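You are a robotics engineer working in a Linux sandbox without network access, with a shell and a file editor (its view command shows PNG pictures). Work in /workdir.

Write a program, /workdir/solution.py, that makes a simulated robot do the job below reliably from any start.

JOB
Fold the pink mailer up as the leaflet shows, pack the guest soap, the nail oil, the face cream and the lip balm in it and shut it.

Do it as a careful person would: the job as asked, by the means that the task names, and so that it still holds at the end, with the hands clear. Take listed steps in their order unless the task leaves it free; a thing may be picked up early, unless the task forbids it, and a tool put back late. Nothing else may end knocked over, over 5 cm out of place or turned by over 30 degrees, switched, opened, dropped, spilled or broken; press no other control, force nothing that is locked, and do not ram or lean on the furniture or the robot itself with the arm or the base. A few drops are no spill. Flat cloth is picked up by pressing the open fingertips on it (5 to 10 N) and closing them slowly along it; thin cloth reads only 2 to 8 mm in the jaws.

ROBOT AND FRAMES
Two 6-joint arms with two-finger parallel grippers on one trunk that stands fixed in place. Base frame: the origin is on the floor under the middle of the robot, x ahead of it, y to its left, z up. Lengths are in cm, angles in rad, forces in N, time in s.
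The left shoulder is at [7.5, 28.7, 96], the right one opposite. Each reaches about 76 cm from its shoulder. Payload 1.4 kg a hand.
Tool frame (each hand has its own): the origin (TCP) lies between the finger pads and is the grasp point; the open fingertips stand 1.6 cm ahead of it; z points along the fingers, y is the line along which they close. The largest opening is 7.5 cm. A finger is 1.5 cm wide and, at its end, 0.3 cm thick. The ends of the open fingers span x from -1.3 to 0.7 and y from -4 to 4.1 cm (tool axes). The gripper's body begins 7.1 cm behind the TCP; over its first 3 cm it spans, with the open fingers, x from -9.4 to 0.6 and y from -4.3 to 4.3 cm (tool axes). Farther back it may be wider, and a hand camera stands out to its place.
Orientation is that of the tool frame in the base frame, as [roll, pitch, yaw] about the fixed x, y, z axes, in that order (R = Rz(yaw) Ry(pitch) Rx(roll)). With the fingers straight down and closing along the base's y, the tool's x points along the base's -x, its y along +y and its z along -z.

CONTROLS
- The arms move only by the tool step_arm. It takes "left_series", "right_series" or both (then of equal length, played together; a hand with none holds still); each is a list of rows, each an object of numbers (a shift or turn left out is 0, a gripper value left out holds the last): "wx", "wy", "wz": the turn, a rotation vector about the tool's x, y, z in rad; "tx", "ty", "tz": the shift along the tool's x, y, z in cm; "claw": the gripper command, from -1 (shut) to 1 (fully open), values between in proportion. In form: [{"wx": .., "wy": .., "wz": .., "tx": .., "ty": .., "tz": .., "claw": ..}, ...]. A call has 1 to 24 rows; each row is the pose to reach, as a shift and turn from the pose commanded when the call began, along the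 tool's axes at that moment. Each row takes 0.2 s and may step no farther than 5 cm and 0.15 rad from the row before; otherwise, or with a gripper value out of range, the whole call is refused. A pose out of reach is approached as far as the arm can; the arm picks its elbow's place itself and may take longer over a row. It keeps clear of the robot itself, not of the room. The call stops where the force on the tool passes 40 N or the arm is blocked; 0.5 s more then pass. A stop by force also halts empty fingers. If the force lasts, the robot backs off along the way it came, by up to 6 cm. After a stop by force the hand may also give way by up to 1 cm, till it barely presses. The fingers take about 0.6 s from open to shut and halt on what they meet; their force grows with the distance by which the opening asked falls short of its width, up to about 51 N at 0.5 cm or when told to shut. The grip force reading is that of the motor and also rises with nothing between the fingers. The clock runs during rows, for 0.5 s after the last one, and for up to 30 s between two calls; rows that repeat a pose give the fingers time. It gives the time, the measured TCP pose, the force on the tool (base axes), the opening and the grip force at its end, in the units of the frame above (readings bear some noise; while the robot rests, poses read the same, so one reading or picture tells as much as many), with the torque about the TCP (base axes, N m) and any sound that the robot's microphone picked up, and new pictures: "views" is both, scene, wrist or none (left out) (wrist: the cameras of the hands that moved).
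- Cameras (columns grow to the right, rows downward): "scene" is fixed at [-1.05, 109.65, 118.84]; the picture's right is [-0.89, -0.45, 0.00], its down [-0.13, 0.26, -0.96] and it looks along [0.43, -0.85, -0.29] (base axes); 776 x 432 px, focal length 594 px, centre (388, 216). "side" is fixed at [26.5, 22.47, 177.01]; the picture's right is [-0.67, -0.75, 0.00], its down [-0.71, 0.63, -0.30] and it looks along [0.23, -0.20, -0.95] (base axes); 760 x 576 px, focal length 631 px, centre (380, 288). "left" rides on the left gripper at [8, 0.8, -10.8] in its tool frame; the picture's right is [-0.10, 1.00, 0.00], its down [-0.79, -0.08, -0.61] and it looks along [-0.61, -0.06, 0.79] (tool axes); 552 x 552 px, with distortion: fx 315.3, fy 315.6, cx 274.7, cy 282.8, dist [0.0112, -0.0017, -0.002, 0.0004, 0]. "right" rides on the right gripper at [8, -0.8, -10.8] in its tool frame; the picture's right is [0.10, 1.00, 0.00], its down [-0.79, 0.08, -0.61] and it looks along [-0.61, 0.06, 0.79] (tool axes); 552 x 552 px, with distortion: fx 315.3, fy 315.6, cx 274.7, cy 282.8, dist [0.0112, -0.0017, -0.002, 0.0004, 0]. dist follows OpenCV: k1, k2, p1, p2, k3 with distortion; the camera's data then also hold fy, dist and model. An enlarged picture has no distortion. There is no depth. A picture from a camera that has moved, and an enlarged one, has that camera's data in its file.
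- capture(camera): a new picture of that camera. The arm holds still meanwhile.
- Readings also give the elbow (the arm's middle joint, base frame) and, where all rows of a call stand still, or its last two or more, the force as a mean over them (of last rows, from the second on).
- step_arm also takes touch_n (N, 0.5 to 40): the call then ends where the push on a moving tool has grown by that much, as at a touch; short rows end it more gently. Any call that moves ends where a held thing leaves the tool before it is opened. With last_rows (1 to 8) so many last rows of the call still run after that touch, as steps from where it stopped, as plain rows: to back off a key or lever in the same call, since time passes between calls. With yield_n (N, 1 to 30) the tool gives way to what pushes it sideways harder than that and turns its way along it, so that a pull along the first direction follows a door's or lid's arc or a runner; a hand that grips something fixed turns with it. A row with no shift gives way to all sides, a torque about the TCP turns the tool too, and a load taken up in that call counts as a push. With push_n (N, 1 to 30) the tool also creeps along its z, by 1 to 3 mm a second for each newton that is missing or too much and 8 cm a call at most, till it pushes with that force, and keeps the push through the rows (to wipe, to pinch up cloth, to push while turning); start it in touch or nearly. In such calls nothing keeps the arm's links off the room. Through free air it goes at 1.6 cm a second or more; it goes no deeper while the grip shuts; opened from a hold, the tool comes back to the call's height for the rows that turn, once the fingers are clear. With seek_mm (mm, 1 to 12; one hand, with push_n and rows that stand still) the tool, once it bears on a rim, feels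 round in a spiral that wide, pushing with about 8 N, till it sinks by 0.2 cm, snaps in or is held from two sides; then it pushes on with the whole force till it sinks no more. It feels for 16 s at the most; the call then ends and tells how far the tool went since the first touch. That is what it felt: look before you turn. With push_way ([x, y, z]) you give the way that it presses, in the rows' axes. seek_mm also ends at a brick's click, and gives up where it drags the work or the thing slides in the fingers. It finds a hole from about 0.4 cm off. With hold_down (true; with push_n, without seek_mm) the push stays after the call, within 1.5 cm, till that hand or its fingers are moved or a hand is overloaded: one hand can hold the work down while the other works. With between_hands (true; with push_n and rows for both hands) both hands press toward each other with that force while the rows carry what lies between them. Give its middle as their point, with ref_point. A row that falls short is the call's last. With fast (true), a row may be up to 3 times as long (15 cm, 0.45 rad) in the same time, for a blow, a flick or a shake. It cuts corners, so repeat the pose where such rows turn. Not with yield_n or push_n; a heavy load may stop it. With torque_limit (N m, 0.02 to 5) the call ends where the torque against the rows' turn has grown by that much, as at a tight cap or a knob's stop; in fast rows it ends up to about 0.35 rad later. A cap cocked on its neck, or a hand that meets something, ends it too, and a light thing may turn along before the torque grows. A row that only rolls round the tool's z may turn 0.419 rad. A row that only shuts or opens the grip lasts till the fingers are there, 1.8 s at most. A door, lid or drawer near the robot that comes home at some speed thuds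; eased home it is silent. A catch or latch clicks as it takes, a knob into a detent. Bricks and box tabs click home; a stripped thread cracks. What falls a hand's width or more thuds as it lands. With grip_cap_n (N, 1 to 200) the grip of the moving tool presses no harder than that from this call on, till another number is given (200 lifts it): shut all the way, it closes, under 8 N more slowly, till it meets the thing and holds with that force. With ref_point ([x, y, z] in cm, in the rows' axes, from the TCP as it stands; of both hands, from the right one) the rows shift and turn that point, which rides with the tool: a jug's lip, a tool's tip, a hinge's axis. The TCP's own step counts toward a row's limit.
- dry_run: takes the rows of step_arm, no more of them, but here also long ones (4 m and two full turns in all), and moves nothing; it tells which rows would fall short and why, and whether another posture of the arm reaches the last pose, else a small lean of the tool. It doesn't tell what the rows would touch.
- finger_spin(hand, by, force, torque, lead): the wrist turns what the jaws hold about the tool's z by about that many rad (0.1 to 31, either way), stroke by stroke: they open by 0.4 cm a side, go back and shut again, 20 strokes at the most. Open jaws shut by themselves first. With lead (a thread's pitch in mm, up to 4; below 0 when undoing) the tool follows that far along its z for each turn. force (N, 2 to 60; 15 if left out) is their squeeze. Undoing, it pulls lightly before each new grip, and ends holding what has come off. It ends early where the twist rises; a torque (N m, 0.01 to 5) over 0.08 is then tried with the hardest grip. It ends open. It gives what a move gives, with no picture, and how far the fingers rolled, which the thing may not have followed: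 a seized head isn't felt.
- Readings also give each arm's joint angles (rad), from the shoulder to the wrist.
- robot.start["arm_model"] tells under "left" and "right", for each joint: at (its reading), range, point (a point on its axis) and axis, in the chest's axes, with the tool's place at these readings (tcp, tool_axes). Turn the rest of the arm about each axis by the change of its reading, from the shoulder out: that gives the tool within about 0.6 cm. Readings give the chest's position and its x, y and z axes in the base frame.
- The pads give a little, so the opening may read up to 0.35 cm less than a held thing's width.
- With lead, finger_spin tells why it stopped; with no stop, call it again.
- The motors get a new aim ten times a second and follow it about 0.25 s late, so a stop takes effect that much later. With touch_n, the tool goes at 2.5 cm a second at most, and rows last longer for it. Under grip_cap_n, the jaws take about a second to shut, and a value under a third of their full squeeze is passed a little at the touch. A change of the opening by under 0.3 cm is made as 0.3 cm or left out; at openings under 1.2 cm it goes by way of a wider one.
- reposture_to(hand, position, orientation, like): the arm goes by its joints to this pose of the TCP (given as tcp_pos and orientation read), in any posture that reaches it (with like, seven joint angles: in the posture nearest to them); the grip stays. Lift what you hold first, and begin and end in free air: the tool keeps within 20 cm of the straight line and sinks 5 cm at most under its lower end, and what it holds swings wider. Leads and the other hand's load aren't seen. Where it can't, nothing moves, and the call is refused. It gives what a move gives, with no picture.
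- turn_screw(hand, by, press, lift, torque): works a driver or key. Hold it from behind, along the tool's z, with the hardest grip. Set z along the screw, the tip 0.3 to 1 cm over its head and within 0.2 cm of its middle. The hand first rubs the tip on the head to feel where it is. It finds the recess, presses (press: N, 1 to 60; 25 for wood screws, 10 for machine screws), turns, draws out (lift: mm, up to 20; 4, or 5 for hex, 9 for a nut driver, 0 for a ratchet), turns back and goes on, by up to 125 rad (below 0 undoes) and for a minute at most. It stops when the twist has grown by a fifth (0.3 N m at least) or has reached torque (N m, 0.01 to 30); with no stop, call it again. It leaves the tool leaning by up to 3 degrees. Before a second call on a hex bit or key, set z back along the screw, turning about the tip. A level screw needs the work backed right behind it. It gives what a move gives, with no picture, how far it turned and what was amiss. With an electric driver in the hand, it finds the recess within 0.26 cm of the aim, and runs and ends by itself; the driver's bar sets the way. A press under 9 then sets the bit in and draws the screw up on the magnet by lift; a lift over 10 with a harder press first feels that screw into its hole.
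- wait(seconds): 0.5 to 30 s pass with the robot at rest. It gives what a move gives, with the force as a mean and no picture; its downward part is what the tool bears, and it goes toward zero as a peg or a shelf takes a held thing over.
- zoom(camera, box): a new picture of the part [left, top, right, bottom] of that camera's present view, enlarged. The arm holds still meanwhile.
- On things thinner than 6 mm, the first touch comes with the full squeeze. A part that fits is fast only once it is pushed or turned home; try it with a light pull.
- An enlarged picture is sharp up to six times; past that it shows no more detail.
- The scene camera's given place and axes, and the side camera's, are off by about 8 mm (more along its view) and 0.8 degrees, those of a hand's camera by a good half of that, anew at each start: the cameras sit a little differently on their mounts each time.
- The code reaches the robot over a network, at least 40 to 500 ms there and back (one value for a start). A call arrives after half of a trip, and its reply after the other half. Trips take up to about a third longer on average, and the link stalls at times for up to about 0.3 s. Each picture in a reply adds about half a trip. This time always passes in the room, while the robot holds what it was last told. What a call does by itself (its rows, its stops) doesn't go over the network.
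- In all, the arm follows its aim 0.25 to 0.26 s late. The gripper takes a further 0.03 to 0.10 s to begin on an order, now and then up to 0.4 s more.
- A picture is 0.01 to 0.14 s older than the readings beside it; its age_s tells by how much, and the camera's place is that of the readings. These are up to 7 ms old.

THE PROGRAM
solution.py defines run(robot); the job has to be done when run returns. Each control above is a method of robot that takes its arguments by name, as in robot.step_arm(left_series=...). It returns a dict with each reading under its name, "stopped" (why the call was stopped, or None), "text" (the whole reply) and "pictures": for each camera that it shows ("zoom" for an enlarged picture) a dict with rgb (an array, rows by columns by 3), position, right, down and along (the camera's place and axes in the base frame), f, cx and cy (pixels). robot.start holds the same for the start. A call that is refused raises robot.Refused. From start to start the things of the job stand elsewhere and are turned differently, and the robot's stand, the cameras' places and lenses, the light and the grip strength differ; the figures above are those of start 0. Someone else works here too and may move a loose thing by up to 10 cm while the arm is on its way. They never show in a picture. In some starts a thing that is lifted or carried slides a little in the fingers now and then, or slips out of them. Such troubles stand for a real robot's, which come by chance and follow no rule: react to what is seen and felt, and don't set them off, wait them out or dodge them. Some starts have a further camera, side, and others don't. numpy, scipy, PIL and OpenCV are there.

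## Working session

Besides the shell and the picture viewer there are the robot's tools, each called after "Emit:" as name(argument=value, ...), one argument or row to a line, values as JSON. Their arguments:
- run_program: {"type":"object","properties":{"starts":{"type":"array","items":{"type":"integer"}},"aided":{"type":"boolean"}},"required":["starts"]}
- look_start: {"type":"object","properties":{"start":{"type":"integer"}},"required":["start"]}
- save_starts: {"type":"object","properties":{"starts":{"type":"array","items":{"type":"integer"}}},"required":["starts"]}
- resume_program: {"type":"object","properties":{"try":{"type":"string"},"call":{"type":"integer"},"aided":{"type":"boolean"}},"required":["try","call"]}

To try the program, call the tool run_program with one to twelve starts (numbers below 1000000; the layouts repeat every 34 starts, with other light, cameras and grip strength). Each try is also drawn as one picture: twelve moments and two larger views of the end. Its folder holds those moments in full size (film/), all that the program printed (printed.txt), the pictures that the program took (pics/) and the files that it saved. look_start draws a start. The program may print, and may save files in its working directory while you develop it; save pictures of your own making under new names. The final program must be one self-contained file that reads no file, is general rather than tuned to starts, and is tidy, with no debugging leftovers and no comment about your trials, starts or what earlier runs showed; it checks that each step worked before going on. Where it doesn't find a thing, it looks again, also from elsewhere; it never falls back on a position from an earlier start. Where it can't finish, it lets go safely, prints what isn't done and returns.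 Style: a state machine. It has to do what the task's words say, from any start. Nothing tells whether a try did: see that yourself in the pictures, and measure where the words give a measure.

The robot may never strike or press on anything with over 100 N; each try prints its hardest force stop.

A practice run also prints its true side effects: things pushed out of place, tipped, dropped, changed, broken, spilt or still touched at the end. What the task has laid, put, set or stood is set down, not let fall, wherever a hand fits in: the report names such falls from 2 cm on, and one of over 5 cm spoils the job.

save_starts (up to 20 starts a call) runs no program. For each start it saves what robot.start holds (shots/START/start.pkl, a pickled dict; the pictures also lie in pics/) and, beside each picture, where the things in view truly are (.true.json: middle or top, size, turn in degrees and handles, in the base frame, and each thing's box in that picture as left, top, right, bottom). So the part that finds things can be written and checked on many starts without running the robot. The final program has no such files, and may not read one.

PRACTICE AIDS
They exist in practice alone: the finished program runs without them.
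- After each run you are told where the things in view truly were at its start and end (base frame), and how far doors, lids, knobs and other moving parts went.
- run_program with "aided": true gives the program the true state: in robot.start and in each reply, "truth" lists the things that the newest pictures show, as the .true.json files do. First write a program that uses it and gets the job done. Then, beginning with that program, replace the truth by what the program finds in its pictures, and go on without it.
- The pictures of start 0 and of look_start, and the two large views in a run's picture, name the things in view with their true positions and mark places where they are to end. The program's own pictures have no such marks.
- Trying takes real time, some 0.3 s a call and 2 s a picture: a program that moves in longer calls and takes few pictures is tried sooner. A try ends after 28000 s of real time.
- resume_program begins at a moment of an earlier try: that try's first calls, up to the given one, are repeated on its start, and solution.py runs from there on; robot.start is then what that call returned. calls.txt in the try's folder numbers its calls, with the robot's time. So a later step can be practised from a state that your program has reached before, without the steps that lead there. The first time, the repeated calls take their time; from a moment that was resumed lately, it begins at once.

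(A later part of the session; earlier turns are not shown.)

```bash
cd /workdir && cat src/g_plan.py src/h_bench.py
```

```text
# ---------------------------------------------------------------- planning

HOLD_FORCE = np.array([0, 0, -19.0])
HOLD_TWIST = 13.0  # N cm that a hold bears for each cm between its fingers


def sliding(forces):
    """What is left of pushes on the card after the friction that they cause themselves."""
    level = forces * [1, 1, 0]
    return unit(level) * np.maximum(np.linalg.norm(level, axis=-1) + 0.4 * np.minimum(forces[..., 2], 0), 0)[..., None]


def worth(margins):
    """Rates margins that are scaled so that 1 is plenty; any that is used up rules a choice out."""
    margins = np.nan_to_num(np.array(np.broadcast_arrays(*margins)), nan=-1.0)
    return np.where(margins.min(0) > 0, -(np.maximum(1 - margins, 0)**2).sum(0), -np.inf)


@dataclasses.dataclass
class Plan:
    """A hand and a way for a stroke, and the pose and opening with which the other hand holds the card down."""
    score: float
    place: np.ndarray
    hand: str
    way: int
    hold: tuple


class Planner:
    """Chooses among the ways of one stroke, wherever the mailer lies."""

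    def __init__(self, rig, stroke):
        self.rig, self.stroke, self.held = rig, stroke, stroke.keys[0].held
        merits = worth([stroke.gaps / 1.2]) - stroke.costs
        self.ways = np.argsort(-merits)[:min(np.isfinite(merits).sum(), 3000)]
        self.merits = merits[self.ways]
        self.poses, self.openings, self.forces = (
            np.stack([getattr(key, part)[self.ways] for key in stroke.keys], 1) for part in ('pose', 'opening', 'force'))
        holds = []
        while self.held and len(holds) < 30 and sum(len(found[0]) for found in holds) < 3000:
            holds.append(self._some_holds())
        self.holds = [np.concatenate(part) for part in zip(*holds)]

    def _some_holds(self, count=6000):
        """Poses and openings with both fingertips on card that stays flat, and the hand's gaps to what moves."""
        shapes = sorted((key.shape for key in self.stroke.keys if key.held), key=lambda shape: -shape.angles.sum())
        flat = np.flatnonzero(np.all([shape.frames()[:, 2, 2] > np.cos(8 * DEG) for shape in shapes], 0))
        low, high = self.stroke.hold_area
        u, v, heading, pitch, openings = self.rig.random.uniform([*low, -180, -56, 2], [*high, 180, 30, 7], (count, 5)).T
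        poses, gaps = hand_pose(spot(u, v, CARD), heading, 0, pitch), np.full(count, 9.0)
        for x, y in itertools.product((-1, 1), (-1j, 1j)):
            corner = u + 1j * v + (x + y * (openings / 2 + 0.7)) * np.exp(1j * heading * DEG)
            gaps[~np.isin(panel_at(np.c_[corner.real, corner.imag]), flat)] = 0
        for shape in shapes[::2] + shapes[-1:]:
            clear = gaps > 0.3
            gaps[clear] = np.minimum(gaps[clear], card_gaps(shape, poses[clear], openings[clear], np.array(NAMES)[flat], 6))
        return poses[gaps > 0.3], openings[gaps > 0.3], gaps[gaps > 0.3]

    def room_gaps(self, balls):
        """Gaps to the room and the robot; the fingers may touch the bare table."""
        gaps = self.rig.room.gaps(balls)
        touching = (gaps >= balls[..., 2] - BALL_RADII - TABLE - 0.01) & (gaps > -0.1) & (BEHIND_TIP < 6)
        return np.minimum(np.where(touching, 9.0, gaps).min(-1), body_gap(balls))

    def wrist_gaps(self, balls, place, keys):
        """Gaps between the card and the wrist or forearm, which are given for each of these keys."""
        behind = (BEHIND_TIP >= 20) & (BEHIND_TIP <= 30)
        balls = apply(self.stroke.mailer.pose @ inv(on_table(place)), balls[..., behind, :])
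        return np.min([(key.shape.distance(balls[:, k]) - BALL_RADII[behind]).min(1) for k, key in enumerate(keys)], 0) + 0.5

    def _workers(self, hand, place, most):
        """The best ways for a hand on its own: their scores, numbers and balls."""
        model, count = self.rig.arms[hand].model, len(self.stroke.keys)
        rows = np.arange(len(self.ways))
        for key in (0, -1, count // 3, 2 * count // 3):
            rows = rows[ease(model.joints(on_table(place) @ self.poses[rows, key])) > 0.04]
        rows = rows[:20 * most]
        q = model.joints(on_table(place) @ self.poses[rows])
        told = q + yielding(hand, q, self.forces[rows] @ on_table(place)[:3, :3].T)
        room = np.minimum(ease(q), joint_room(told) + 0.03).min(1)
        good = (room > 0.04) & (np.abs(np.diff(q, axis=1)).max((1, 2)) < 1.5)
        rows, room = rows[good], room[good]
        balls, told = (arm_balls(model, angles[good], self.openings[rows]) for angles in (q, told))
        gaps = np.min([self.room_gaps(balls).min(1), body_gap(told).min(1), self.wrist_gaps(balls, place, self.stroke.keys)], 0)
        scores = worth([room / 0.2, gaps / 1.5]) + self.merits[rows]
        held = [key.held for key in self.stroke.keys]
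        return [(scores[k], rows[k], np.r_[balls[k, held], told[k, held]]) for k in np.argsort(-scores)[:most] if np.isfinite(scores[k])]

    def _holders(self, hand, place, most):
        """Holds that a hand can take on its own: their scores, numbers and balls."""
        model, (poses, openings, gaps) = self.rig.arms[hand].model, self.holds
        off_base = np.maximum(np.abs(poses[:, :2, 3]) - [HALF_DEPTH, HALF_WIDTH], 0).max(1)
        poses = on_table(place) @ poses
        room = ease(model.joints(shift(z=-3) @ poses), 0.6)
        rows = np.flatnonzero((room > 0.02) & (self.rig.room.depth[grid_cells(poses[:, :3, 3])] > 1 + openings / 2))
        rows = rows[np.argsort(-np.minimum(room[rows], 0.2), kind='stable')[:most]]
        q = model.joints(poses[rows])
        balls, room = arm_balls(model, q, openings[rows]), np.fmin(room[rows], joint_room(q + yielding(hand, q, HOLD_FORCE)))
        keys = self.stroke.keys[::2]
        gaps = np.minimum(gaps[rows], self.wrist_gaps(np.repeat(balls[:, None], len(keys), 1), place, keys))
        return worth([room / 0.2, self.room_gaps(balls) / 1.5, gaps / 2.0]) - off_base[rows] / 80, rows, balls

    def plan(self, place, effort=12):
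        """The best plan with the mailer at a place, or None."""
        best = None
        for hand in SIDE:
            workers = self._workers(hand, place, effort)
            if workers and self.held:
                hold_scores, holds, hold_balls = self._holders(OTHER[hand], place, 25 * effort)
                poses, openings = self.holds[0][holds], self.holds[1][holds]
                if not np.isfinite(hold_scores).any():
                    continue
            for score, row, balls in workers:
                hold = None
                if best is not None and score < best.score:
                    break
                if self.held:
                    levers = self.poses[row, :, :3, 3] - poses[:, None, :3, 3]
                    strain = np.abs(np.cross(levers, sliding(self.forces[row]))[..., 2]).max(1) / (HOLD_TWIST * openings)
                    scores = hold_scores + 0.6 * worth([1 - strain])
                    scores[gap_between(hold_balls, balls[len(balls) // 2]) < 1.5] = -np.inf
                    free = np.isfinite(scores)
                    scores[free] += worth([(gap_between(hold_balls[free], balls) - 1.5) / 3])
                    score, hold = score + scores.max(), (poses[scores.argmax()], openings[scores.argmax()])
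                if np.isfinite(score) and (best is None or score > best.score):
                    best = Plan(score, place, hand, self.ways[row], hold)
        return best

    def other_places(self, wanted=8):
        """Plans with the mailer moved to where there is room for it, the best first."""
        mailer, random, room = self.stroke.mailer, self.rig.random, self.rig.room
        places = random.uniform([24, -4, -130 * DEG], [54, 36, 150 * DEG], (5000, 3))
        places = places[room.conflicts(mailer, places, 3, 1.0) == 0]
        costs = (np.abs(places[:, 2] - mailer.place[2]) / 5 + np.abs(places[:, 2] - 20 * DEG) / 8
                 + np.linalg.norm(places[:, :2] - mailer.place[:2], axis=1) / 150
                 + np.linalg.norm(places[:, :2] - [34, 4], axis=1) / 80)
        plans = []
        for k in np.argsort(costs + random.uniform(0, 0.3, len(costs)))[:500]:
            plan = self.plan(places[k], 4)
            if plan is not None:
                plans.append((plan.score - costs[k], plan))
                if sum(plan.score > -0.6 for _, plan in plans) + len(plans) / 5 > wanted:
                    break
        return [plan for _, plan in sorted(plans, key=lambda entry: -entry[0])]


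# ---------------------------------------------------------------- working on the mailer

PARKED = {'left': np.array([-0.7, -0.25, 1.7, 1.3, np.pi / 2, 0]), 'right': np.array([-0.2, -0.25, 1.7, 1.3, np.pi / 2, 0])}


class Bench:
    """Carries out strokes on the mailer and keeps track of it."""

    def __init__(self, rig):
        self.rig = rig
        self.mailer = None
        self.holder = self.held = None

    def rows(self, hand, poses, openings, forces):
        q = self.rig.arms[hand].model.joints(poses)
        q = q + yielding(hand, q, forces)
        return np.c_[q, np.broadcast_to(openings, len(q))]

    def follow(self, hand, poses, openings, forces=np.zeros((1, 3))):
        """Moves a hand along poses at which it pushes with these forces; a hand that holds the card braces against them."""
        paths = {hand: self.rows(hand, poses, openings, forces)}
        if self.holder == OTHER[hand] and np.abs(forces).max() > 0:
            bracing = HOLD_FORCE - 0.7 * sliding(forces)
            paths[self.holder] = self.rows(self.holder, self.held[None], self.rig.arms[self.holder].opening, bracing)
        self.rig.play(paths)

    def park(self, hand):
        if self.holder == hand:
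            self.let_go()
        if np.abs(self.rig.arms[hand].aim - PARKED[hand]).max() > 0.01:
            self.rig.travel(hand, PARKED[hand], mailer=self.mailer)

    def approach(self, hand, poses, openings, park=True):
        """Brings a hand to the first of these poses, with the other hand out of the way of them all."""
        arm, other = self.rig.arms[hand], self.rig.arms[OTHER[hand]]
        q = arm.model.joints(poses)
        if park and self.holder is None and gap_between(arm_balls(arm.model, q, openings), other.balls()).min() < 6:
            self.park(other.hand)
        self.rig.travel(hand, q[0], np.ravel(openings)[0], self.mailer)

    def hold(self, hand, pose, opening):
        above = next(height for height in range(3, 30) if card_gaps(self.mailer, shift(z=height + np.arange(9)) @ pose, opening).min() > 1)
        heights = np.r_[np.arange(above, 1, -1), 1.2, 0.6, 0.2, np.zeros(6)]
        poses = shift(z=heights) @ self.mailer.pose @ pose
        self.approach(hand, poses, opening)
        self.holder, self.held = hand, poses[-1]
        self.follow(hand, poses, opening, np.outer(np.clip(np.arange(7 - len(poses), 7) / 6, 0, 1), HOLD_FORCE))

    def let_go(self):
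        if self.holder is not None:
            arm, self.holder = self.rig.arms[self.holder], None
            self.follow(arm.hand, shift(z=[0, 0, 0, 0.5, 1.5, 3]) @ self.held, arm.opening,
                        np.outer([0.6, 0.3, 0, 0, 0, 0], HOLD_FORCE))

    def back_off(self, hand):
        """Takes a hand out of the mailer, along its fingers, from wherever a move has ended."""
        arm = self.rig.arms[hand]
        opening = min(arm.jaws + 2, WIDE) if arm.jaws < 1.5 else arm.jaws
        rows = self.rows(hand, arm.pose @ shift(z=-np.r_[0, 0, 0, 0:8]), opening, 0 * EZ)
        rows = rows[np.logical_and.accumulate(joint_room(rows[:, :6]) > 0)]
        if len(rows):
            with contextlib.suppress(Trouble):
                self.rig.play({hand: rows})

    def make(self, stroke, plan):
        self.let_go()
        if plan.hold is not None:
            self.hold(OTHER[plan.hand], *plan.hold)
        else:
            self.park(OTHER[plan.hand])
        self.approach(plan.hand, self.mailer.pose @ np.array([key.pose[plan.way] for key in stroke.keys]),
                      np.array([key.opening[plan.way] for key in stroke.keys]))
        try:
            self.play(stroke, plan.hand, plan.way)
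        except Trouble:
            self.back_off(plan.hand)
            self.let_go()
            raise

    def play(self, stroke, hand, way):
        """Goes through a stroke's keys, in as few calls as its pauses allow."""
        legs = []
        for k, key in list(enumerate(stroke.keys))[1:]:
            legs.append(stroke.leg(way, k))
            last = key is stroke.keys[-1]
            letting_go = not last and key.held and not stroke.keys[k + 1].held
            if last or letting_go or key.dwell:
                poses, openings, forces = map(np.concatenate, zip(*legs))
                poses, forces = self.mailer.pose @ poses, forces @ self.mailer.pose[:3, :3].T
                self.follow(hand, poses, openings, forces)
                self.mailer, legs = key.shape.changed(place=self.mailer.place, lying=key.shape.lying), []
                if key.dwell:
                    self.dwell(hand, poses[-1], openings[-1], forces[-1], key.dwell)
            if letting_go:
                self.park(OTHER[hand])

    def dwell(self, hand, pose, opening, force, seconds):
        """Checks that a hand has met the card where it should, makes up for what it lags, and waits."""
        arm = self.rig.arms[hand]
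        lag = tip_of(pose) - tip_of(arm.loaded_pose(force))
        if np.linalg.norm(lag) > 2.5 or lag @ unit(force) < -1.6:
            raise Trouble(f'the {hand} hand has lost the card')
        if seconds > 3 and lag @ unit(force) > 0.2:
            self.follow(hand, (shift(*min(lag @ unit(force), 1.2) * unit(force)) @ pose)[None], opening, force[None])
        if seconds >= 1:
            self.rig.wait(seconds - 0.5)

    def slide_paths(self, goal):
        """Series of places over which the mailer gets to a goal without meeting anything."""
        room, start = self.rig.room, self.mailer.place
        allowed = room.conflicts(self.mailer, start)
        for attempt in range(200):
            stops = start + np.r_[0, np.sort(self.rig.random.random(2)), 1][:, None] * (goal - start)
            stops[1:3] += self.rig.random.normal([-5, 3, 0], [4, 6, 0.1], (2, 3)) * min(attempt / 30, 1)
            size = np.linalg.norm(np.diff(stops, axis=0) * [1, 1, 20], axis=1)
            path = subdivided(stops, np.ceil(size / 1.5))
            if (room.conflicts(self.mailer, path) <= (allowed + 2) * (np.arange(len(path)) < 3)).all():
                yield path

    def slides(self, goals):
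        """Paths to the goals, best first, and then paths that go only part of the way."""
        for share, goal in itertools.product((1.0, 0.55, 0.3), goals[:6]):
            for path in itertools.islice(self.slide_paths(goal), 3):
                yield np.r_[[self.mailer.place], path[:int(np.ceil(share * len(path)))]]

    def carry(self, goals):
        """Takes the mailer by its front wall toward one of the goals."""
        self.let_go()
        stroke = taking_front(self.mailer, self.rig.random).leave()
        planner = Planner(self.rig, stroke)
        for path in self.slides(goals):
            places, clear, grips = shift(z=0.3) @ on_table(path), planner.poses[:, :1], planner.poses[:, 2:3]
            poses = np.concatenate([places[0] @ clear, places[::3] @ grips, places[-1] @ clear], 1)
            choices = []
            for hand, arm in self.rig.arms.items():
                q = arm.model.joints(poses)
                gaps = planner.room_gaps(arm_balls(arm.model, q, 3.5)).min(1)
                scores = worth([ease(q).min(1) / 0.2, gaps / 1.5, 1.5 - np.abs(np.diff(q, axis=1)).max((1, 2))]) + planner.merits
                choices.append((scores.max(), hand, scores.argmax()))
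            score, hand, row = max(choices)
            if np.isfinite(score):
                way, leaving, stroke.keys = planner.ways[row], stroke.keys[2:], stroke.keys[:3]
                self.park(OTHER[hand])
                self.approach(hand, poses[row], 3.5)
                self.play(stroke, hand, way)
                self.follow(hand, places @ grips[row], 0.0)
                self.mailer, stroke.keys = self.mailer.changed(place=path[-1]), leaving
                self.play(stroke, hand, way)
                return True
        return False

    def _draggers(self, hand, path, count=300):
        """Ways for shut fingertips to ride on the flat blank along a path: their scores, points, poses and balls."""
        rig, model = self.rig, self.rig.arms[hand].model
        points = rig.random.permutation(FACE_POINT[cdist(FACE_POINT, RIM_POINT[RIM_CUT]).min(1) > 2])[:count] + CARD * EZ
        points = points[self.mailer.distance(apply(self.mailer.pose, points)) < 0.3]
        tips = np.swapaxes(apply(on_table(path), points), 0, 1)
        bearing = np.arctan2(tips[..., 1] - 30 * SIDE[hand], tips[..., 0] - 6) / DEG
        pitch = rig.random.uniform(-25, 5, (len(points), 1)) - np.clip(np.hypot(tips[..., 1] - 30 * SIDE[hand], tips[..., 0] - 6).max(1, keepdims=True) - 44, 0, 8)
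        poses = hand_pose(tips.reshape(-1, 3), bearing.ravel(), 0, np.broadcast_to(pitch, bearing.shape).ravel()).reshape(*bearing.shape, 4, 4)
        q = model.joints(poses)
        balls = arm_balls(model, q, 0.0)
        card = self.mailer.distance(apply(self.mailer.pose @ inv(on_table(path)), balls)) - BALL_RADII
        room = np.minimum(np.where(BEHIND_TIP < 6, 9, np.minimum(card, rig.room.gaps(balls))).min(-1), body_gap(balls)).min(1)
        scores = worth([ease(q, 0.7).min(1) / 0.2, room / 1.5, (rig.room.depth[grid_cells(tips)].min(1) - 1.5) / 2])
        return [part[np.isfinite(scores)][:60] for part in (scores, points, poses, balls)]

    def drag(self, goals):
        """Both hands press lightly on the flat blank and slide it toward one of the goals."""
        self.let_go()
        for path in self.slides(goals):
            left, right = (self._draggers(hand, path) for hand in SIDE)
            scores = left[0][:, None] + right[0] + worth([(cdist(left[1], right[1]) - 12) / 12])
            for i, j in np.transpose(np.unravel_index(np.argsort(-scores, None), scores.shape))[:300]:
                if np.isfinite(scores[i, j]) and all(gap_between(a, b) > 3 for a, b in zip(left[3][i], right[3][j])):
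                    self._slide({'left': left[2][i], 'right': right[2][j]})
                    self.mailer = self.mailer.changed(place=path[-1])
                    return True
        return False

    def _slide(self, tracks):
        paths = {}
        for hand, track in tracks.items():
            self.approach(hand, shift(z=3) @ track[:1], 0.0, park=hand == 'left')
            pull = 3.3 * unit(np.gradient(track[:, :3, 3], axis=0)) - 5 * EZ
            landing = shift(z=[2, 1.2, 0.6, 0.2, 0, 0, 0])
            pressing = np.outer([0, 0, 0, 0, 0, 2.5, 5], -EZ)
            q = self.rig.arms[hand].model.joints(np.r_[landing @ track[0], track, landing[::-1] @ track[-1], [shift(z=3.5) @ track[-1]]])
            paths[hand] = np.c_[q + yielding(hand, q, np.r_[pressing, pull, pressing[::-1], [0 * EZ]]), np.zeros(len(q))]
        self.rig.play(paths)

    def perform(self, design, *details):
        """Makes a stroke, after moving the mailer if the hands cannot work well where it is."""
        for least in (-0.9, -1.2, -1.6, -np.inf, -np.inf):
            stroke = design(self.mailer, self.rig.random, *details)
            planner = Planner(self.rig, stroke)
            plan = planner.plan(self.mailer.place)
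            if plan is None or plan.score < least:
                goals = [other.place for other in planner.other_places() if plan is None or other.score > plan.score + 0.4]
                if goals and (self.mailer['front'] > 45 and self.carry(goals) or self.drag(goals)):
                    self.look()
                    continue
            if plan is not None:
                return self.make(stroke, plan)
        raise Trouble('the hands cannot get at the mailer')
```

```bash
cd /workdir && cat src/d_room.py src/e_rig.py
```

```text
# ---------------------------------------------------------------- keeping clear

def _hand_balls():
    """Balls that cover a hand: x, y, z and radius in the tool frame, and the finger (-1, 0, 1) that carries each."""
    finger = ((0.15, 0.15, (0.45, -0.45)), (1.0, 0.25, (0.35, -1.1)), (2.0, 0.35, (0.25, -0.75, -1.75)),
              (3.0, 0.52, (0.1, -1.1, -2.3)), (4.0, 0.75, (-0.15, -1.5, -2.95)), (5.5, 1.1, (-0.5, -2.5, -4.5)),
              (7.0, 1.4, (-0.8, -3.2, -5.6, -8.0)))
    balls = [(x, side * radius, TIP - back, radius, side) for back, radius, xs in finger for x in xs for side in (-1, 1)]
    balls += [(x, y, -8.3, 1.5, 0) for x in (-1, -4.4, -7.8) for y in (-2.9, 0, 2.9)]
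    balls += [(-4.4, 0, -12, 3.0, 0), (-4.4, 0, -16.6, 3.3, 0), (8.7, 0, -11.7, 1.7, 0), (5.5, 0, -11.5, 1.0, 0),
              (2.5, 0, -11.5, 1.0, 0)]
    return np.array(balls)


HAND_BALLS = _hand_balls()
WRIST_BALLS = np.array([(6.7, 0, -7.6, 3.7), (6.4, 0, -4.5, 3.2)])
FOREARM_BALLS = np.array([(25, 0, 5.7, 5.2), (20.5, 0, 5.8, 5.2), (15, 0, 5, 5.7), (9, 0, 4.5, 6.8), (2.5, 0, 4.5, 8.4),
                          (-0.5, 0, 0, 6.8)])
UPPER_BALLS = np.array([(0, 0, 0, 6), (0, 0, 7, 5), (0, 0, 13, 4.5), (0, 0, 19, 4.5)])
BALL_RADII = np.r_[HAND_BALLS[:, 3], WRIST_BALLS[:, 3], FOREARM_BALLS[:, 3], UPPER_BALLS[:, 3]]
BEHIND_TIP = np.r_[TIP - HAND_BALLS[:, 2], [20] * len(WRIST_BALLS), [30] * len(FOREARM_BALLS), [60] * len(UPPER_BALLS)]


def hand_balls(pose, opening):
    return apply(pose, HAND_BALLS[:, :3] + np.asarray(opening, float)[..., None, None] / 2 * HAND_BALLS[:, 4:] * EY)


def arm_balls(model, q, opening):
    """The middles of the balls that cover an arm."""
    links = model.links(q)
    return np.concatenate([hand_balls(links[5], opening), apply(links[3], WRIST_BALLS[:, :3]),
                           apply(links[2], FOREARM_BALLS[:, :3]), apply(links[1], UPPER_BALLS[:, :3])], -2)


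def _outer_balls():
    """Enough of the balls to tell how near two arms are."""
    middles, chosen = hand_balls(np.eye(4), WIDE), []
    for k in np.argsort(-HAND_BALLS[:, 3], kind='stable'):
        if all(np.linalg.norm(middles[k] - middles[j]) + HAND_BALLS[k, 3] - HAND_BALLS[j, 3] > 2.5 for j in chosen):
            chosen.append(k)
    return np.r_[chosen, 0, 1, len(HAND_BALLS):len(BALL_RADII)]


OUTER_BALLS = _outer_balls()


def gap_between(balls, others):
    """For each posture of one arm, its smallest gap to the other arm in any of its postures."""
    balls, others, radii = balls[..., OUTER_BALLS, :], others[..., OUTER_BALLS, :].reshape(-1, 3), BALL_RADII[OUTER_BALLS]
    apart = np.unique(np.round(others / 1.5) @ [1e6, 1e3, 1] + np.resize(radii, len(others)) / 10, return_index=True)[1]
    distance = (cdist(balls.reshape(-1, 3), others[apart]) - radii[apart % len(radii)]).min(1)
    return (distance.reshape(balls.shape[:-1]) - radii).min(-1)


def body_gap(balls):
    """For each posture of an arm, its smallest gap to the robot's platform, its mast and its own upper arm."""
    x, y, z = np.moveaxis(balls, -1, 0)
    platform = np.hypot(np.maximum(x - 15.5, 0), np.maximum(np.abs(z - 86) - 4, 0))
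    shoulder, upward = balls[..., -4:-3, :], unit(balls[..., -1:, :] - balls[..., -4:-3, :])
    along = np.clip(((balls - shoulder) * upward).sum(-1, keepdims=True), 0, UPPER_ARM)
    upper_arm = np.linalg.norm(balls - shoulder - along * upward, axis=-1) - 5.5
    return (np.minimum(np.hypot(x + 1, y) - 4, np.where(BEHIND_TIP < 30, np.minimum(platform, upper_arm), 99)) - BALL_RADII).min(-1)


def grid_cells(points):
    cell = np.clip(np.round(np.nan_to_num(points[..., :2]) - GRID[0, 0, :2]), 0, np.array(GRID.shape[:2]) - 1).astype(int)
    return cell[..., 0], cell[..., 1]


class Room:
    """What stands on and around the table, as heights over its grid."""

    def __init__(self):
        self.free = np.zeros(GRID.shape[:2], bool)
        self.set_heights(np.where(GRID[..., 0] > 64, 30.0, 3.5))

    def set_heights(self, heights):
        self.heights = heights.astype(np.float32)
        self.near = np.array([cv2.dilate(self.heights, disc(radius)) for radius in range(11)])

    def gaps(self, balls):
        """How far each ball is above what lies under it."""
        under = self.near[(np.ceil(BALL_RADII + 0.6).astype(int), *grid_cells(balls))]
        return np.where(BEHIND_TIP > 30, np.inf, balls[..., 2] - BALL_RADII - TABLE - under)

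    def conflicts(self, mailer, places, margin=2, overhang=4.0):
        """For each place, how many points of the mailer would meet something there or lack the table's support."""
        points = apply(on_table(places) @ inv(mailer.pose), mailer.points()[::5])
        base = apply(on_table(places), OUTLINES[0])
        meets = points[..., 2] < TABLE + 1.2 * self.near[(margin, *grid_cells(points))] - 1
        meets |= (points[..., 0] < 17) & (points[..., 2] > 81)
        return meets.sum(-1) + 20 * (self.depth[grid_cells(base)] < -overhang).sum(-1)

    def survey(self, views, mailer):
        """Maps the bare table, its front edge and the board from views of the flat blank and its surroundings."""
        blank = panel_at(apply(inv(mailer.pose), GRID)) != 255
        beside = grown(blank, 2) & ~blank
        table, wood = np.zeros((2, *blank.shape))
        for view in views:
            red, blue, light = tints(view.rgb)
            even = ndimage.gaussian_gradient_magnitude(np.log(light), 1.2) < 0.018
            patches, count = ndimage.label(opened((np.abs(red) < 0.09) & (np.abs(blue) < 0.11) & even & ~view.hidden, 2))
            pixels = view.project(GRID)[0]
            patches = ndimage.map_coordinates(patches, [pixels[..., 1], pixels[..., 0]], order=0)
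            table += (patches > 0) & (np.bincount(patches[beside], minlength=count + 1) > 8)[patches]
            wood += view.from_above(view.wood)
        rows = np.flatnonzero((table > 0).any(0))
        ys, nearest = GRID[0, rows, 1], GRID[(table[:, rows] > 0).argmax(0), 0, 0]
        slopes, starts = np.meshgrid(np.arange(-0.35, 0.35, 0.005), np.arange(12, 45, 0.25))
        behind = nearest - starts[..., None] - slopes[..., None] * ys
        best = ((np.abs(behind) < 0.7).sum(-1) - (behind < -1).sum(-1)).argmax()
        self.depth = GRID[..., 0] - starts.flat[best] - slopes.flat[best] * GRID[..., 1] + 1.0
        self.free = ~grown(~grown((table > 0) | blank, 2), 2) & (self.depth > 0)
        self.free |= grown(self.free, 4) & (self.depth >= 0) & (self.depth < 5) & ~grown(opened((wood > 0.5) & (self.depth > 3), 2), 2)
        low = self.free | (self.depth < 28) | grown(ndimage.binary_fill_holes(grown(opened(wood > 0.5, 1), 1)), 3)
        heights = np.minimum(3.5 + 2 * ndimage.distance_transform_edt(~low), 30)
        self.set_heights(np.where(self.depth < 0, -5, np.where(self.free, 0, heights)))


# ---------------------------------------------------------------- moving

class Arm:
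    """One arm's model and what it was last told."""

    def __init__(self, hand, start):
        self.hand = hand
        self.read(start)
        picture = start['pictures'][hand]
        camera = shift(*picture['position'])
        camera[:3, :3] = Rotation.from_matrix(np.array([picture[k] for k in ('right', 'down', 'along')]).T).as_matrix()
        self.model = ArmModel(hand, inv(tool_pose(hand, self.q)) @ camera)
        self.balance = WhiteBalance()
        self.lags = [np.array([0.25, 0.84, 0.49, 0.55, 0.46, 0.44]) * DEG]
        self.opening = self.jaws
        self.forget_aim()

    def read(self, reply):
        pose = shift(*reply[f'{self.hand}_tcp_pos'])
        pose[:3, :3] = Rotation.from_euler('xyz', reply[f'{self.hand}_orientation']).as_matrix()
        self.q = joint_angles(self.hand, pose)
        if np.isnan(self.q).any():
            self.q = np.delete(reply[f'{self.hand}_joint angles'], 2)
        self.jaws = reply[f'{self.hand}_opening']

    def forget_aim(self):
        self.aim, self.told, self.way, self.adrift = self.q, self.q, np.zeros(6), True

    @property
    def pose(self):
        return self.model.tool(self.q, self.way)

    def loaded_pose(self, force):
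        return self.model.tool(self.q - UNREAD_GIVE * yielding(self.hand, self.q, force), self.way)

    @property
    def aimed_pose(self):
        return self.model.tool(self.aim)

    def balls(self):
        return arm_balls(self.model, self.q, self.jaws)

    def orders(self, path):
        """The angles to ask for along a path: each joint is led by as much as its friction holds it back."""
        lead = np.median(self.lags, 0) - self.model.errors[ArmModel.BACKLASH]
        orders = []
        for q in path:
            self.way = np.where(np.abs(q - self.aim) > 2e-4, np.sign(q - self.aim), self.way)
            self.aim = q
            orders.append(np.clip(q + lead * self.way, JOINT_LOW + 0.01, JOINT_HIGH - 0.01))
        return np.array(orders)


def strides(poses):
    """The shift and the turn from each pose to the next."""
    six = as_six(inv(poses[:-1]) @ poses[1:])
    return np.linalg.norm(six[:, :3], axis=1), np.linalg.norm(six[:, 3:], axis=1)


def subdivided(rows, counts):
    """The rows after the first, with each step cut into so many equal ones."""
    return np.concatenate([np.linspace(a, b, int(n) + 1)[1:] for a, b, n in zip(rows[:-1], rows[1:], counts)])


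class Rig:
    """Moves the arms along true poses and takes views."""

    def __init__(self, robot):
        self.robot = robot
        self.arms = {hand: Arm(hand, robot.start) for hand in SIDE}
        self.room = Room()
        self.random = np.random.default_rng(0)
        self.reply = robot.start

    def note(self, reply):
        self.reply = reply
        for arm in self.arms.values():
            arm.read(reply)

    def view(self, hand, picture=None):
        arm = self.arms[hand]
        picture = picture or self.robot.capture(camera=hand)['pictures'][hand]
        balls = np.r_[np.c_[arm.balls(), BALL_RADII + 0.35][BEHIND_TIP < 10],
                      np.c_[self.arms[OTHER[hand]].balls(), BALL_RADII + 0.5]]
        return View(picture, arm.balance, hand, arm.q, arm.way, arm.model.camera(arm.q, arm.way), balls)

    def wait(self, seconds):
        self.note(self.robot.wait(seconds=float(seconds)))

    def play(self, paths):
        """Runs paths of rows (six joint angles and the opening), one for each hand that moves."""
        length = max(len(path) for path in paths.values())
        orders, counts = {}, np.ones(length)
        for hand, path in paths.items():
            arm = self.arms[hand]
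            path = np.asarray(path)[np.minimum(np.arange(length), len(path) - 1)]
            if joint_room(path[:, :6]).min() < -0.03:
                raise Trouble(f'the {hand} arm cannot reach')
            orders[hand] = np.r_[[[*arm.told, arm.opening]], np.c_[arm.orders(path[:, :6]), path[:, 6]]]
            far, turned = strides(tool_pose(hand, orders[hand][:, :6]))
            counts = np.maximum(counts, np.ceil(np.maximum(far / 4.6, turned / 0.14)))
        orders = {hand: subdivided(rows, counts) for hand, rows in orders.items()}
        for first in range(0, int(counts.sum()), 24):
            series = {}
            for hand, rows in orders.items():
                arm, rows = self.arms[hand], rows[first:first + 24]
                steps = as_six(inv(tool_pose(hand, arm.told)) @ tool_pose(hand, rows[:, :6]))
                claws = np.clip(2 * rows[:, 6] / WIDE - 1, -1, 1)
                series[f'{hand}_series'] = [dict(zip(('tx', 'ty', 'tz', 'wx', 'wy', 'wz', 'claw'), map(float, row)))
                                            for row in np.c_[steps, claws]]
                arm.told, arm.opening = rows[-1, :6], rows[-1, 6]
            self.note(self.robot.step_arm(**series))
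            if self.reply['stopped'] or 'hand out of reach' in self.reply['text']:
                for hand in orders:
                    self.arms[hand].forget_aim()
                raise Trouble(f'a move was cut short: {self.reply["stopped"] or "out of reach"}')

    def clearance(self, hand, q, opening, mailer=None):
        """For each posture, the smallest gap to the room, the other arm and the card."""
        balls = arm_balls(self.arms[hand].model, q, opening)
        gap = np.min([self.room.gaps(balls).min(-1), body_gap(balls), gap_between(balls, self.arms[OTHER[hand]].balls()) - 1.5], 0)
        if mailer is not None:
            gap = np.minimum(gap, (mailer.distance(balls) - BALL_RADII).min(-1))
        return gap

    def route(self, hand, goal, opening, mailer=None, margin=1.5):
        """A path of joint angles through free air to the goal."""
        arm = self.arms[hand]
        ends = np.array([arm.aim, goal])
        end_poses, end_gaps = arm.model.tool(ends), self.clearance(hand, ends, opening, mailer)
        best, shortest = None, np.inf
        for attempt in range(1500):
            stops = ends
            if attempt:
                size = min(0.3 + attempt / 60, 1.6)
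                moves = size * (self.random.normal(0, 6, (2, 3)) + [-5, 3 * SIDE[hand], 8])
                vias = arm.model.joints(shift(*moves.T) @ end_poses)
                vias = vias + self.random.uniform(0, 0.4) * (vias[::-1] - vias) * self.random.integers(0, 2, (2, 1))
                if np.isnan(vias).any():
                    continue
                stops = np.r_[ends[:1], np.clip(vias, JOINT_LOW + 0.06, JOINT_HIGH - 0.06), ends[1:]]
            fine = np.r_[stops[:1], subdivided(stops, [12] * (len(stops) - 1))]
            far, turned = strides(tool_pose(hand, fine))
            time = np.r_[0, np.cumsum(np.maximum(far / 3.0, turned / 0.11) + 1e-6)]
            if time[-1] < shortest:
                ticks = np.linspace(0, time[-1], 2 * int(np.ceil(time[-1])) + 1)
                path = np.array([np.interp(ticks, time, column) for column in fine.T]).T
                needed = np.minimum(margin, np.minimum(end_gaps[0] + 0.3 * ticks, end_gaps[1] + 0.3 * ticks[::-1]) - 0.3)
                if (self.clearance(hand, path, opening, mailer) >= needed).all():
                    best, shortest, found_at = path[2::2], time[-1], attempt if best is None else found_at
            if best is not None and (attempt == 0 or attempt > found_at + 25):
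                return best
        if best is None:
            raise Trouble(f'the {hand} arm finds no free way')
        return best

    def travel(self, hand, goal, opening=None, mailer=None, margin=1.5):
        opening = self.arms[hand].opening if opening is None else opening
        path = self.route(hand, goal, opening, mailer, margin)
        path = np.r_[path, path[-1:]]
        self.play({hand: np.c_[path, np.full(len(path), opening)]})
        self.anchor(hand)

    def anchor(self, hand):
        """Rows count from the pose last commanded; after one fell short, that pose is set anew."""
        arm = self.arms[hand]
        if arm.adrift:
            pose = tool_pose(hand, arm.told)
            with contextlib.suppress(self.robot.Refused):
                self.note(self.robot.reposture_to(
                    hand=hand, position=pose[:3, 3].tolist(), like=np.insert(arm.told, 2, 0).tolist(),
                    orientation=Rotation.from_matrix(pose[:3, :3]).as_euler('xyz').tolist()))
                arm.adrift = False

    def viewpoints(self, hand, target, distances, mailer=None, margin=4.0, count=1500):
        """Free postures from which the hand's camera sees the target over the fingers."""
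        model = self.arms[hand].model
        bearing = np.arctan2(target[1] - 30 * SIDE[hand], target[0] - 6)
        pitch, lean, roll = self.random.uniform([-60, -40, -100], [25, 40, 100], (count, 3)).T * DEG
        tools = turn(EZ, bearing) @ turn(EY, pitch) @ turn(EX, lean) @ turn(EZ, roll) @ DOWN
        sight = self.random.uniform(*distances, (count, 1)) * unit(np.array([0, -0.25, 1]))
        aimed = apply(tools @ model.camera_mount, sight[:, None])[:, 0]
        q = model.joints(shift(*(target - aimed).T) @ tools)
        q = q[ease(q) > 0.1]
        return q[self.clearance(hand, q, WIDE, mailer) > margin]
```

```bash
cd /workdir && cat src/c_vision.py; cat dev/tw.py dev/t0.py; cat dev/ed.py dev/sheet.py
```

```text
# ---------------------------------------------------------------- seeing

def disc(radius):
    return cv2.getStructuringElement(cv2.MORPH_ELLIPSE, (2 * radius + 1, 2 * radius + 1))


def grown(mask, radius):
    return cv2.dilate(mask.astype(np.uint8), disc(radius)) > 0


def opened(mask, radius):
    return cv2.morphologyEx(mask.astype(np.uint8), cv2.MORPH_OPEN, disc(radius)) > 0


def sample(image, pixels, outside=0.0):
    """Reads an image between its pixels."""
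    return ndimage.map_coordinates(image, [pixels[..., 1], pixels[..., 0]], np.float32, order=1, cval=outside)


def tints(rgb):
    """Red against green, blue against green, and brightness."""
    smooth = cv2.GaussianBlur(rgb.astype(np.float32), (0, 0), 1.0) + 2
    return np.log(smooth[..., 0] / smooth[..., 1]), np.log(smooth[..., 2] / smooth[..., 1]), smooth.mean(2)


class WhiteBalance:
    """Takes a camera's colour cast from the grey table, which fills most of its pictures."""

    def __init__(self):
        self.counts = np.zeros((30, 50))

    def correct(self, rgb):
        red, blue, light = tints(rgb)
        lit = (light > 90) & (light < 235)
        self.counts += np.histogram2d(red[lit], blue[lit], self.counts.shape, [[-0.17, 0.13], [-0.25, 0.25]])[0]
        i, j = np.unravel_index(cv2.GaussianBlur(self.counts, (0, 0), 1.5).argmax(), self.counts.shape)
        return rgb * np.exp([0.165 - 0.01 * i, 0, 0.245 - 0.01 * j]).astype(np.float32)


class View:
    """A hand camera's picture, without distortion and colour cast, and the camera's true pose."""

    def __init__(self, picture, balance, hand, q, way, pose, robot_balls):
        self.hand, self.q, self.way, self.pose = hand, q, way, pose
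        self.focal = picture['f']
        self.centre = np.array([picture['cx'], picture['cy']]) - 0.5
        lens = np.array([[self.focal, 0, self.centre[0]], [0, picture.get('fy', self.focal), self.centre[1]], [0, 0, 1]])
        plain = lens.copy()
        plain[1, 1] = self.focal
        rgb = cv2.undistort(np.ascontiguousarray(picture['rgb']), lens, np.array(picture.get('dist', np.zeros(5))), None, plain)
        self.rgb = balance.correct(rgb)
        red, blue, light = tints(self.rgb)
        robot = np.zeros(light.shape, np.uint8)
        for pixel, depth, radius in zip(*self.project(robot_balls[:, :3]), robot_balls[:, 3]):
            if depth > 3:
                cv2.circle(robot, tuple(int(c) for c in pixel), int(self.focal * radius / depth), 1, -1)
        self.pink = (red > 0.12) & (blue > -0.1) & (blue < 0.75 * red) & (light > np.where(robot, 65, 30))
        self.wood = (red > 0.06) & (blue < -0.17) & (light > 60)
        self.hidden = grown((opened((light < 80) & ~self.pink, 4) | (rgb.max(2) == 0) | (robot > 0)) & ~self.pink, 3)

    def project(self, points):
        local = (points - self.pose[:3, 3]) @ self.pose[:3, :3]
        return local[..., :2] / np.maximum(local[..., 2:], 0.01) * self.focal + self.centre, local[..., 2]

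    def on_level(self, pixels, height):
        """Where the rays through these pixels meet a level plane."""
        rays = np.c_[(pixels - self.centre) / self.focal, np.ones(len(pixels))] @ self.pose[:3, :3].T
        return self.pose[:3, 3] + rays * (height - self.pose[2, 3]) / np.minimum(rays[:, 2:], -1e-3)

    def from_above(self, image, outside=0.0):
        """The image laid on the table's grid."""
        return sample(image, self.project(GRID)[0], outside)


GRID = np.stack(np.meshgrid(np.arange(0.0, 105), np.arange(-70.0, 85), [TABLE], indexing='ij'), -1)[:, :, 0]


def find_flat_blank(views):
    """The place of the flat blank that fits the pink in the views best, and the share of it that is seen."""
    pink = sum(view.from_above(view.pink) for view in views)
    seen = sum(1 - view.from_above(view.hidden, 1.0) for view in views)
    evidence = np.pad((2 * pink - seen) / np.maximum(seen, 1), 29).astype(np.float32)
    patch = np.stack(np.meshgrid(np.arange(-29.0, 30), np.arange(-29.0, 30), [0.0], indexing='ij'), -1)[:, :, 0]
    best = (-1.0, None)
    for yaw in np.arange(-180, 180, 3) * DEG:
        shape = (panel_at(patch @ turn(EZ, yaw)[:3, :3]) != 255).astype(np.float32)
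        score = cv2.matchTemplate(evidence, shape, cv2.TM_CCORR) / shape.sum()
        cell = np.unravel_index(score.argmax(), score.shape)
        if score[cell] > best[0]:
            best = (score[cell], np.array([*GRID[cell][:2], yaw]))
    return best[1], best[0]


def card_hits(frames, eye, points):
    """For each panel, at which fraction of the way from the eye to each point the ray meets it; inf if not."""
    back = inv(frames)
    start, end = apply(back, eye[None]), apply(back, points)
    fraction = start[..., 2] / (start[..., 2] - end[..., 2] + 1e-9)
    meets = panel_at(start + fraction[..., None] * (end - start)) == np.arange(len(frames))[:, None]
    return np.where(meets & (fraction > 0), fraction, np.inf)


class Edges:
    """The points of the mailer's edges that a view should show."""

    def __init__(self, mailer, view):
        self.frames = mailer.frames()
        eye = view.pose[:3, 3]
        frames = self.frames[RIM_PANEL]
        point = apply(frames, RIM_POINT[:, None])[:, 0]
        outward, normal = np.einsum('nij,nj->ni', frames[:, :3, :3], RIM_OUT), frames[:, :3, 2]
        across = unit(np.cross(point - eye, np.cross(normal, outward)))
        across *= np.sign((across * outward).sum(1))[:, None]
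        point = point + CARD / 2 * np.sign((across * normal).sum(1))[:, None] * normal
        pixel, depth = view.project(point)
        shown = (depth > 3) & (sample(view.hidden, pixel, 1.0) < 0.01)
        point, across, pixel, depth, panel, cut = (a[shown] for a in (point, across, pixel, depth, RIM_PANEL, RIM_CUT))
        reach = np.linalg.norm(point - eye, axis=1)
        inside = card_hits(self.frames, eye, point - 0.12 * across)
        inside[panel, np.arange(len(panel))] = np.inf
        beside = card_hits(self.frames, eye, point + across * (4.5 * depth / view.focal)[:, None])
        outline, behind = np.isinf(beside.min(0)), self.frames[beside.argmin(0)]
        stands_out = (np.abs(((point - behind[:, :3, 3]) * behind[:, :3, 2]).sum(1)) > 0.6) & (beside.min(0) > 1)
        shown = ((inside.min(0) - 1) * reach > -0.3) & (outline | stands_out)
        self.point, self.across, self.pixel, self.panel, self.outline = (
            a[shown] for a in (point, across, pixel, panel, outline))
        step = (view.project(self.point + 0.01 * self.across)[0] - self.pixel) / 0.01
        self.scale, self.normal = np.linalg.norm(step, axis=1), unit(step)

    def profiles(self, image, offsets, outside=0.0):
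        return sample(image, self.pixel[:, None] + offsets[:, None] * self.normal[:, None], outside)

    def search(self, view, reach):
        """How many pixels outward each edge truly lies, and which of them were found."""
        rows = np.arange(len(self.pixel))
        if reach > 4:
            offsets = np.arange(-reach - 4.0, reach + 5)
            pink = self.profiles(view.pink, offsets)
            bare = 1 - pink - 3 * self.profiles(view.hidden, offsets, 1.0)
            n = len(offsets)
            step = sum(pink[:, 4 - k:n - 4 - k] + bare[:, 4 + k:n - 4 + k] for k in range(1, 5)) / 8
            best = (step - 0.15 * np.abs(offsets[4:-4]) / reach).argmax(1)
            return offsets[4:-4][best], self.outline & (step[rows, best] > 0.8)
        offsets = np.arange(-reach - 2, reach + 2.01, 0.25)
        red, green, blue = (ndimage.gaussian_filter1d(self.profiles(view.rgb[..., k], offsets), 2.5) for k in range(3))
        red, green, blue = (c[:, :-8] - c[:, 8:] for c in (red, green, blue))
        step = np.where(self.outline[:, None], np.hypot(red - green, blue - green), np.abs(red + green + blue) / 3)
        weight = np.maximum(step - 0.7 * step.max(1, keepdims=True), 1e-9)
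        found = (weight * offsets[4:-4]).sum(1) / weight.sum(1)
        return found, (step.max(1) > 8) & (np.abs(found) < reach)

    def slopes(self, mailer, view):
        """How the edges move in the picture with the mailer's place, its creases and the camera's pose."""
        pull = self.across * self.scale[:, None]
        moment = np.cross(self.point, pull)
        axes = np.einsum('nij,nj->ni', self.frames[:, :3, :3], CREASE_AXIS)
        pivots = apply(self.frames, CREASE_AT[:, None])[:, 0]
        by_crease = (moment @ axes.T - pull @ np.cross(axes, pivots).T) * MOVES_WITH[self.panel]
        by_place = np.c_[pull[:, :2], np.cross(self.point - mailer.pose[:3, 3], pull)[:, 2]]
        by_camera = -np.c_[pull @ view.pose[:3, :3], np.cross(self.point - view.pose[:3, 3], pull) @ view.pose[:3, :3]]
        return np.c_[by_place, by_crease], by_camera


def locate_camera(mailer, view):
    """The camera's pose in the frame of a mailer of known shape and its information matrix, or None."""
    for reach in (40, 30, 20, 14, 8, 5, 3, 3, 3):
        edges = Edges(mailer, view)
        miss, found = edges.search(view, reach)
        if found.sum() < 50:
            return None
        miss, slopes = miss[found], edges.slopes(mailer, view)[1][found]
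        noise = reach / 3 if reach > 4 else 0.5
        damping = np.diag([1, 1, 1, 100, 100, 100]) * (1 if reach > 10 else 0.01)
        change = np.zeros(6)
        for _ in range(4):
            weighted = slopes.T / (noise**2 + (miss - slopes @ change)**2)
            information = weighted @ slopes
            change = np.linalg.solve(information + damping, weighted @ miss)
        view.pose = view.pose @ nudge(change)
    if (np.abs(miss - slopes @ change) < 0.8).sum() < 0.7 * len(found):
        return None
    return inv(mailer.pose) @ view.pose, information


def refine(mailer, views, spread, reaches=(12, 8, 5, 3, 3, 2)):
    """Fits place and creases, whose errors have about this spread, to the edges in the views."""
    spread = np.r_[spread, np.tile([0.05] * 3 + [0.12 * DEG] * 3, len(views))]
    total, count = np.zeros(len(spread)), 3 + len(NAMES)
    for reach in reaches:
        misses, rows = [], []
        for k, view in enumerate(views):
            edges = Edges(mailer, view)
            miss, found = edges.search(view, reach)
            slopes = np.zeros((len(miss), len(spread)))
            slopes[:, :count], slopes[:, count + 6 * k:count + 6 * k + 6] = edges.slopes(mailer, view)
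            misses.append(miss[found])
            rows.append(slopes[found])
        miss, slopes, change = np.concatenate(misses), np.concatenate(rows), np.zeros(len(spread))
        for noise in np.array([3, 2, 1, 1]) * (reach / 3 if reach > 4 else 0.5):
            weighted = slopes.T / (noise**2 + (miss - slopes @ change)**2) / 4
            information = weighted @ slopes + np.diag(spread**-2.0)
            change = np.linalg.solve(information, weighted @ miss - total / spread**2)
        total[:count] += change[:count]
        mailer = Mailer(mailer.place + change[:3], mailer.angles + change[3:count])
    return mailer, np.sqrt(np.diag(inv(information)))[:count]


class Calibration:
    """Fits the errors of both arms to views of the flat blank, which may lie elsewhere from view to view."""

    def __init__(self, models):
        self.models = models
        self.views, self.poses, self.weights, self.spots = [], [], [], []
        self.places = []

    def add(self, view, moved=False):
        """Takes in a view; tells whether it showed the blank well enough."""
        place, share = find_flat_blank([view])
        located = locate_camera(Mailer(place), view) if share > 0.3 else None
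        if located is None:
            view.pose = self.models[view.hand].camera(view.q, view.way)
            return False
        scatter = 9 * inv(located[1]) + np.diag([0.03] * 3 + [0.1 * DEG] * 3)**2
        self.views.append(view)
        self.poses.append(located[0])
        self.weights.append(inv(np.linalg.cholesky(scatter)))
        self.spots.append(self.spots[-1] + moved if self.spots else 0)
        best = self._fit(np.array(self.spots))
        if best[0] > 60 + 12 * len(self.views):
            order = np.arange(len(self.spots))
            splits = [self._fit(self.spots + (order >= k)) for k in order[1:] if self.spots[k] == self.spots[k - 1]]
            best = min([best] + [fit for fit in splits if fit[0] < 0.6 * best[0]], key=lambda fit: fit[0])
        self.misfit, self.spots, self.places, errors = best
        for model, found in zip(self.models.values(), errors):
            model.errors = found
        for seen in self.views:
            seen.pose = self.models[seen.hand].camera(seen.q, seen.way)
        return True

    def count(self, hand):
        return sum(view.hand == hand for view in self.views)

    def _fit(self, spots):
        poses, weights = np.array(self.poses), np.array(self.weights)
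        q, way = np.array([v.q for v in self.views]), np.array([v.way for v in self.views])
        own = [np.array([v.hand == hand for v in self.views]) for hand in self.models]

        def unpack(x):
            return ArmModel.USUAL + ArmModel.SPREAD * x[:72].reshape(2, 36), x[72:].reshape(-1, 3)

        def cameras(errors):
            result = np.zeros_like(poses)
            for model, rows, guess in zip(self.models.values(), own, errors):
                result[rows] = model.camera(q[rows], way[rows], guess)
            return result

        def misses(x):
            errors, places = unpack(x)
            six = as_six(inv(on_table(places)[spots] @ poses) @ cameras(errors))
            return np.r_[np.einsum('nij,nj->ni', weights, six).ravel(), x[:72]]

        blanks = cameras([ArmModel.USUAL] * 2) @ inv(poses)
        firsts = blanks[np.searchsorted(spots, np.arange(spots[-1] + 1))]
        x = np.r_[np.zeros(72), np.c_[firsts[:, :2, 3], np.arctan2(firsts[:, 1, 0], firsts[:, 0, 0])].ravel()]
        for _ in range(3):
            miss = misses(x)
            slopes = np.array([misses(x + step) - miss for step in 1e-5 * np.eye(len(x))]).T / 1e-5
            x = x - np.linalg.lstsq(slopes, miss, rcond=None)[0]
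        errors, places = unpack(x)
        return (misses(x)**2).sum(), [int(spot) for spot in spots], places, errors
# run the current solution.py (a resume program) on the twin: python dev/tw.py LAYOUT
exec(open('/workdir/solution.py').read()); import sys,os,glob; exec(open('/workdir/dev/twin.py').read()); log.echo=True; os.chdir('/tmp')
tw=Twin(int(sys.argv[1])); _r=restore; Spy.twin=1; checkpoint=lambda *a:0
def restore(robot,txt):
    b=_r(robot,txt); b.off=np.eye(4); b.side=False
    for k,(h,a) in enumerate(b.rig.arms.items()):
        q=joint_angles(h,a.model.tool(a.aim)) if b.holder!=h else PARKED[h]; a.model.errors[:]=0; tw.d.qpos[tw.qa[h]:][:6]=tw.d.ctrl[8*k:][:6]=a.q=a.aim=a.told=q; tw.cmd[h]=tool_pose(h,q)
    tw.put(b.mailer); b.rig.note(tw.wait(.5)); return b
try: main(tw)
finally: tw.save(4,20)
exec(open('/workdir/dev/off.py').read()); exec(open('/workdir/dev/twin.py').read())
def fmap(rig,st,places=((34,8),(40,8),(46,8),(40,18),(46,25)),yaws=range(-120,150,20)):
    t=time.time(); P=Planner(rig,st); print('ways',(st.gaps>0).sum(),'/',st.count,'holds',len(P.holds[0]) if P.holds else 0,f'{time.time()-t:.1f}s'); t=time.time()
    print('        ',' '.join(f'{y:5d}' for y in yaws))
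    for x,y in places:
        ps=[P.plan(np.array([x,y,a*DEG]),4) for a in yaws]; print(f'{x:3d} {y:3d} ',' '.join('    -' if p is None else f'{p.hand[0]}{-p.score:4.2f}' for p in ps))
    print(f'{time.time()-t:.1f}s')
def bench_for(n,angles={},place=None):
    tw,rig=twin_rig(n); b=Bench(rig); tw.put(tw.mailer().changed(angles,None if place is None else np.array(place)*[1,1,DEG])); tw.wait(1); b.mailer=tw.mailer()
    def look(*a): b.mailer=tw.mailer(); tw.say()
    b.look=look; mk=b.make
    def make(st,p): print(plan_text(st,p)); b.before(); mk(st,p)
    b.make=make; b.before=lambda:0
    for h in SIDE: rig.travel(h,PARKED[h])
    return tw,rig,b
def sub(f,a,b,n=1):
    import glob
    f=f if '/' in f else glob.glob(f'/workdir/src/{f}_*.py')[0]
    s=open(f).read(); assert a in s,(f,a); open(f,'w').write(s.replace(a,b) if n==0 else s.replace(a,b,n))
def block(f,head,new):
    """replace the def/class that starts with head"""
    import glob,re
    f=f if '/' in f else glob.glob(f'/workdir/src/{f}_*.py')[0]
    L=open(f).read().split('\n'); i=[k for k,l in enumerate(L) if l.lstrip().startswith(head)]; assert len(i)==1,(f,head,i); i=i[0]
    ind=len(L[i])-len(L[i].lstrip()); j=i+1
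    while j<len(L) and (not L[j].strip() or len(L[j])-len(L[j].lstrip())>ind): j+=1
    while not L[j-1].strip(): j-=1
    if not new:
        while j<len(L) and not L[j].strip(): j+=1
    open(f,'w').write('\n'.join(L[:i]+(new.strip('\n').split('\n') if new else [])+L[j:]))
import sys, glob
from PIL import Image, ImageDraw
run=sorted(glob.glob('/workdir/runs/*'))[-1] if sys.argv[1]=='last' else glob.glob(f'/workdir/runs/{sys.argv[1]}*')[0]
pat=sys.argv[2]; cols=int(sys.argv[3]); w=int(sys.argv[4])
fs=sorted(glob.glob(f'{run}/pics/*{pat}.png'))
if len(sys.argv)>5: fs=eval('fs['+sys.argv[5]+']')
ims=[Image.open(f).convert('RGB') for f in fs]
h=max(int(i.size[1]*w/i.size[0]) for i in ims)
W=Image.new('RGB',(w*cols,h*((len(ims)+cols-1)//cols)))
for k,(f,i) in enumerate(zip(fs,ims)):
    i=i.resize((w,int(i.size[1]*w/i.size[0])),Image.LANCZOS); ImageDraw.Draw(i).text((3,3),f.split('/')[-1][:-4],fill='yellow'); W.paste(i,((k%cols)*w,(k//cols)*h))
W.save('/workdir/pics/sheet.png'); print(run,len(ims))
```

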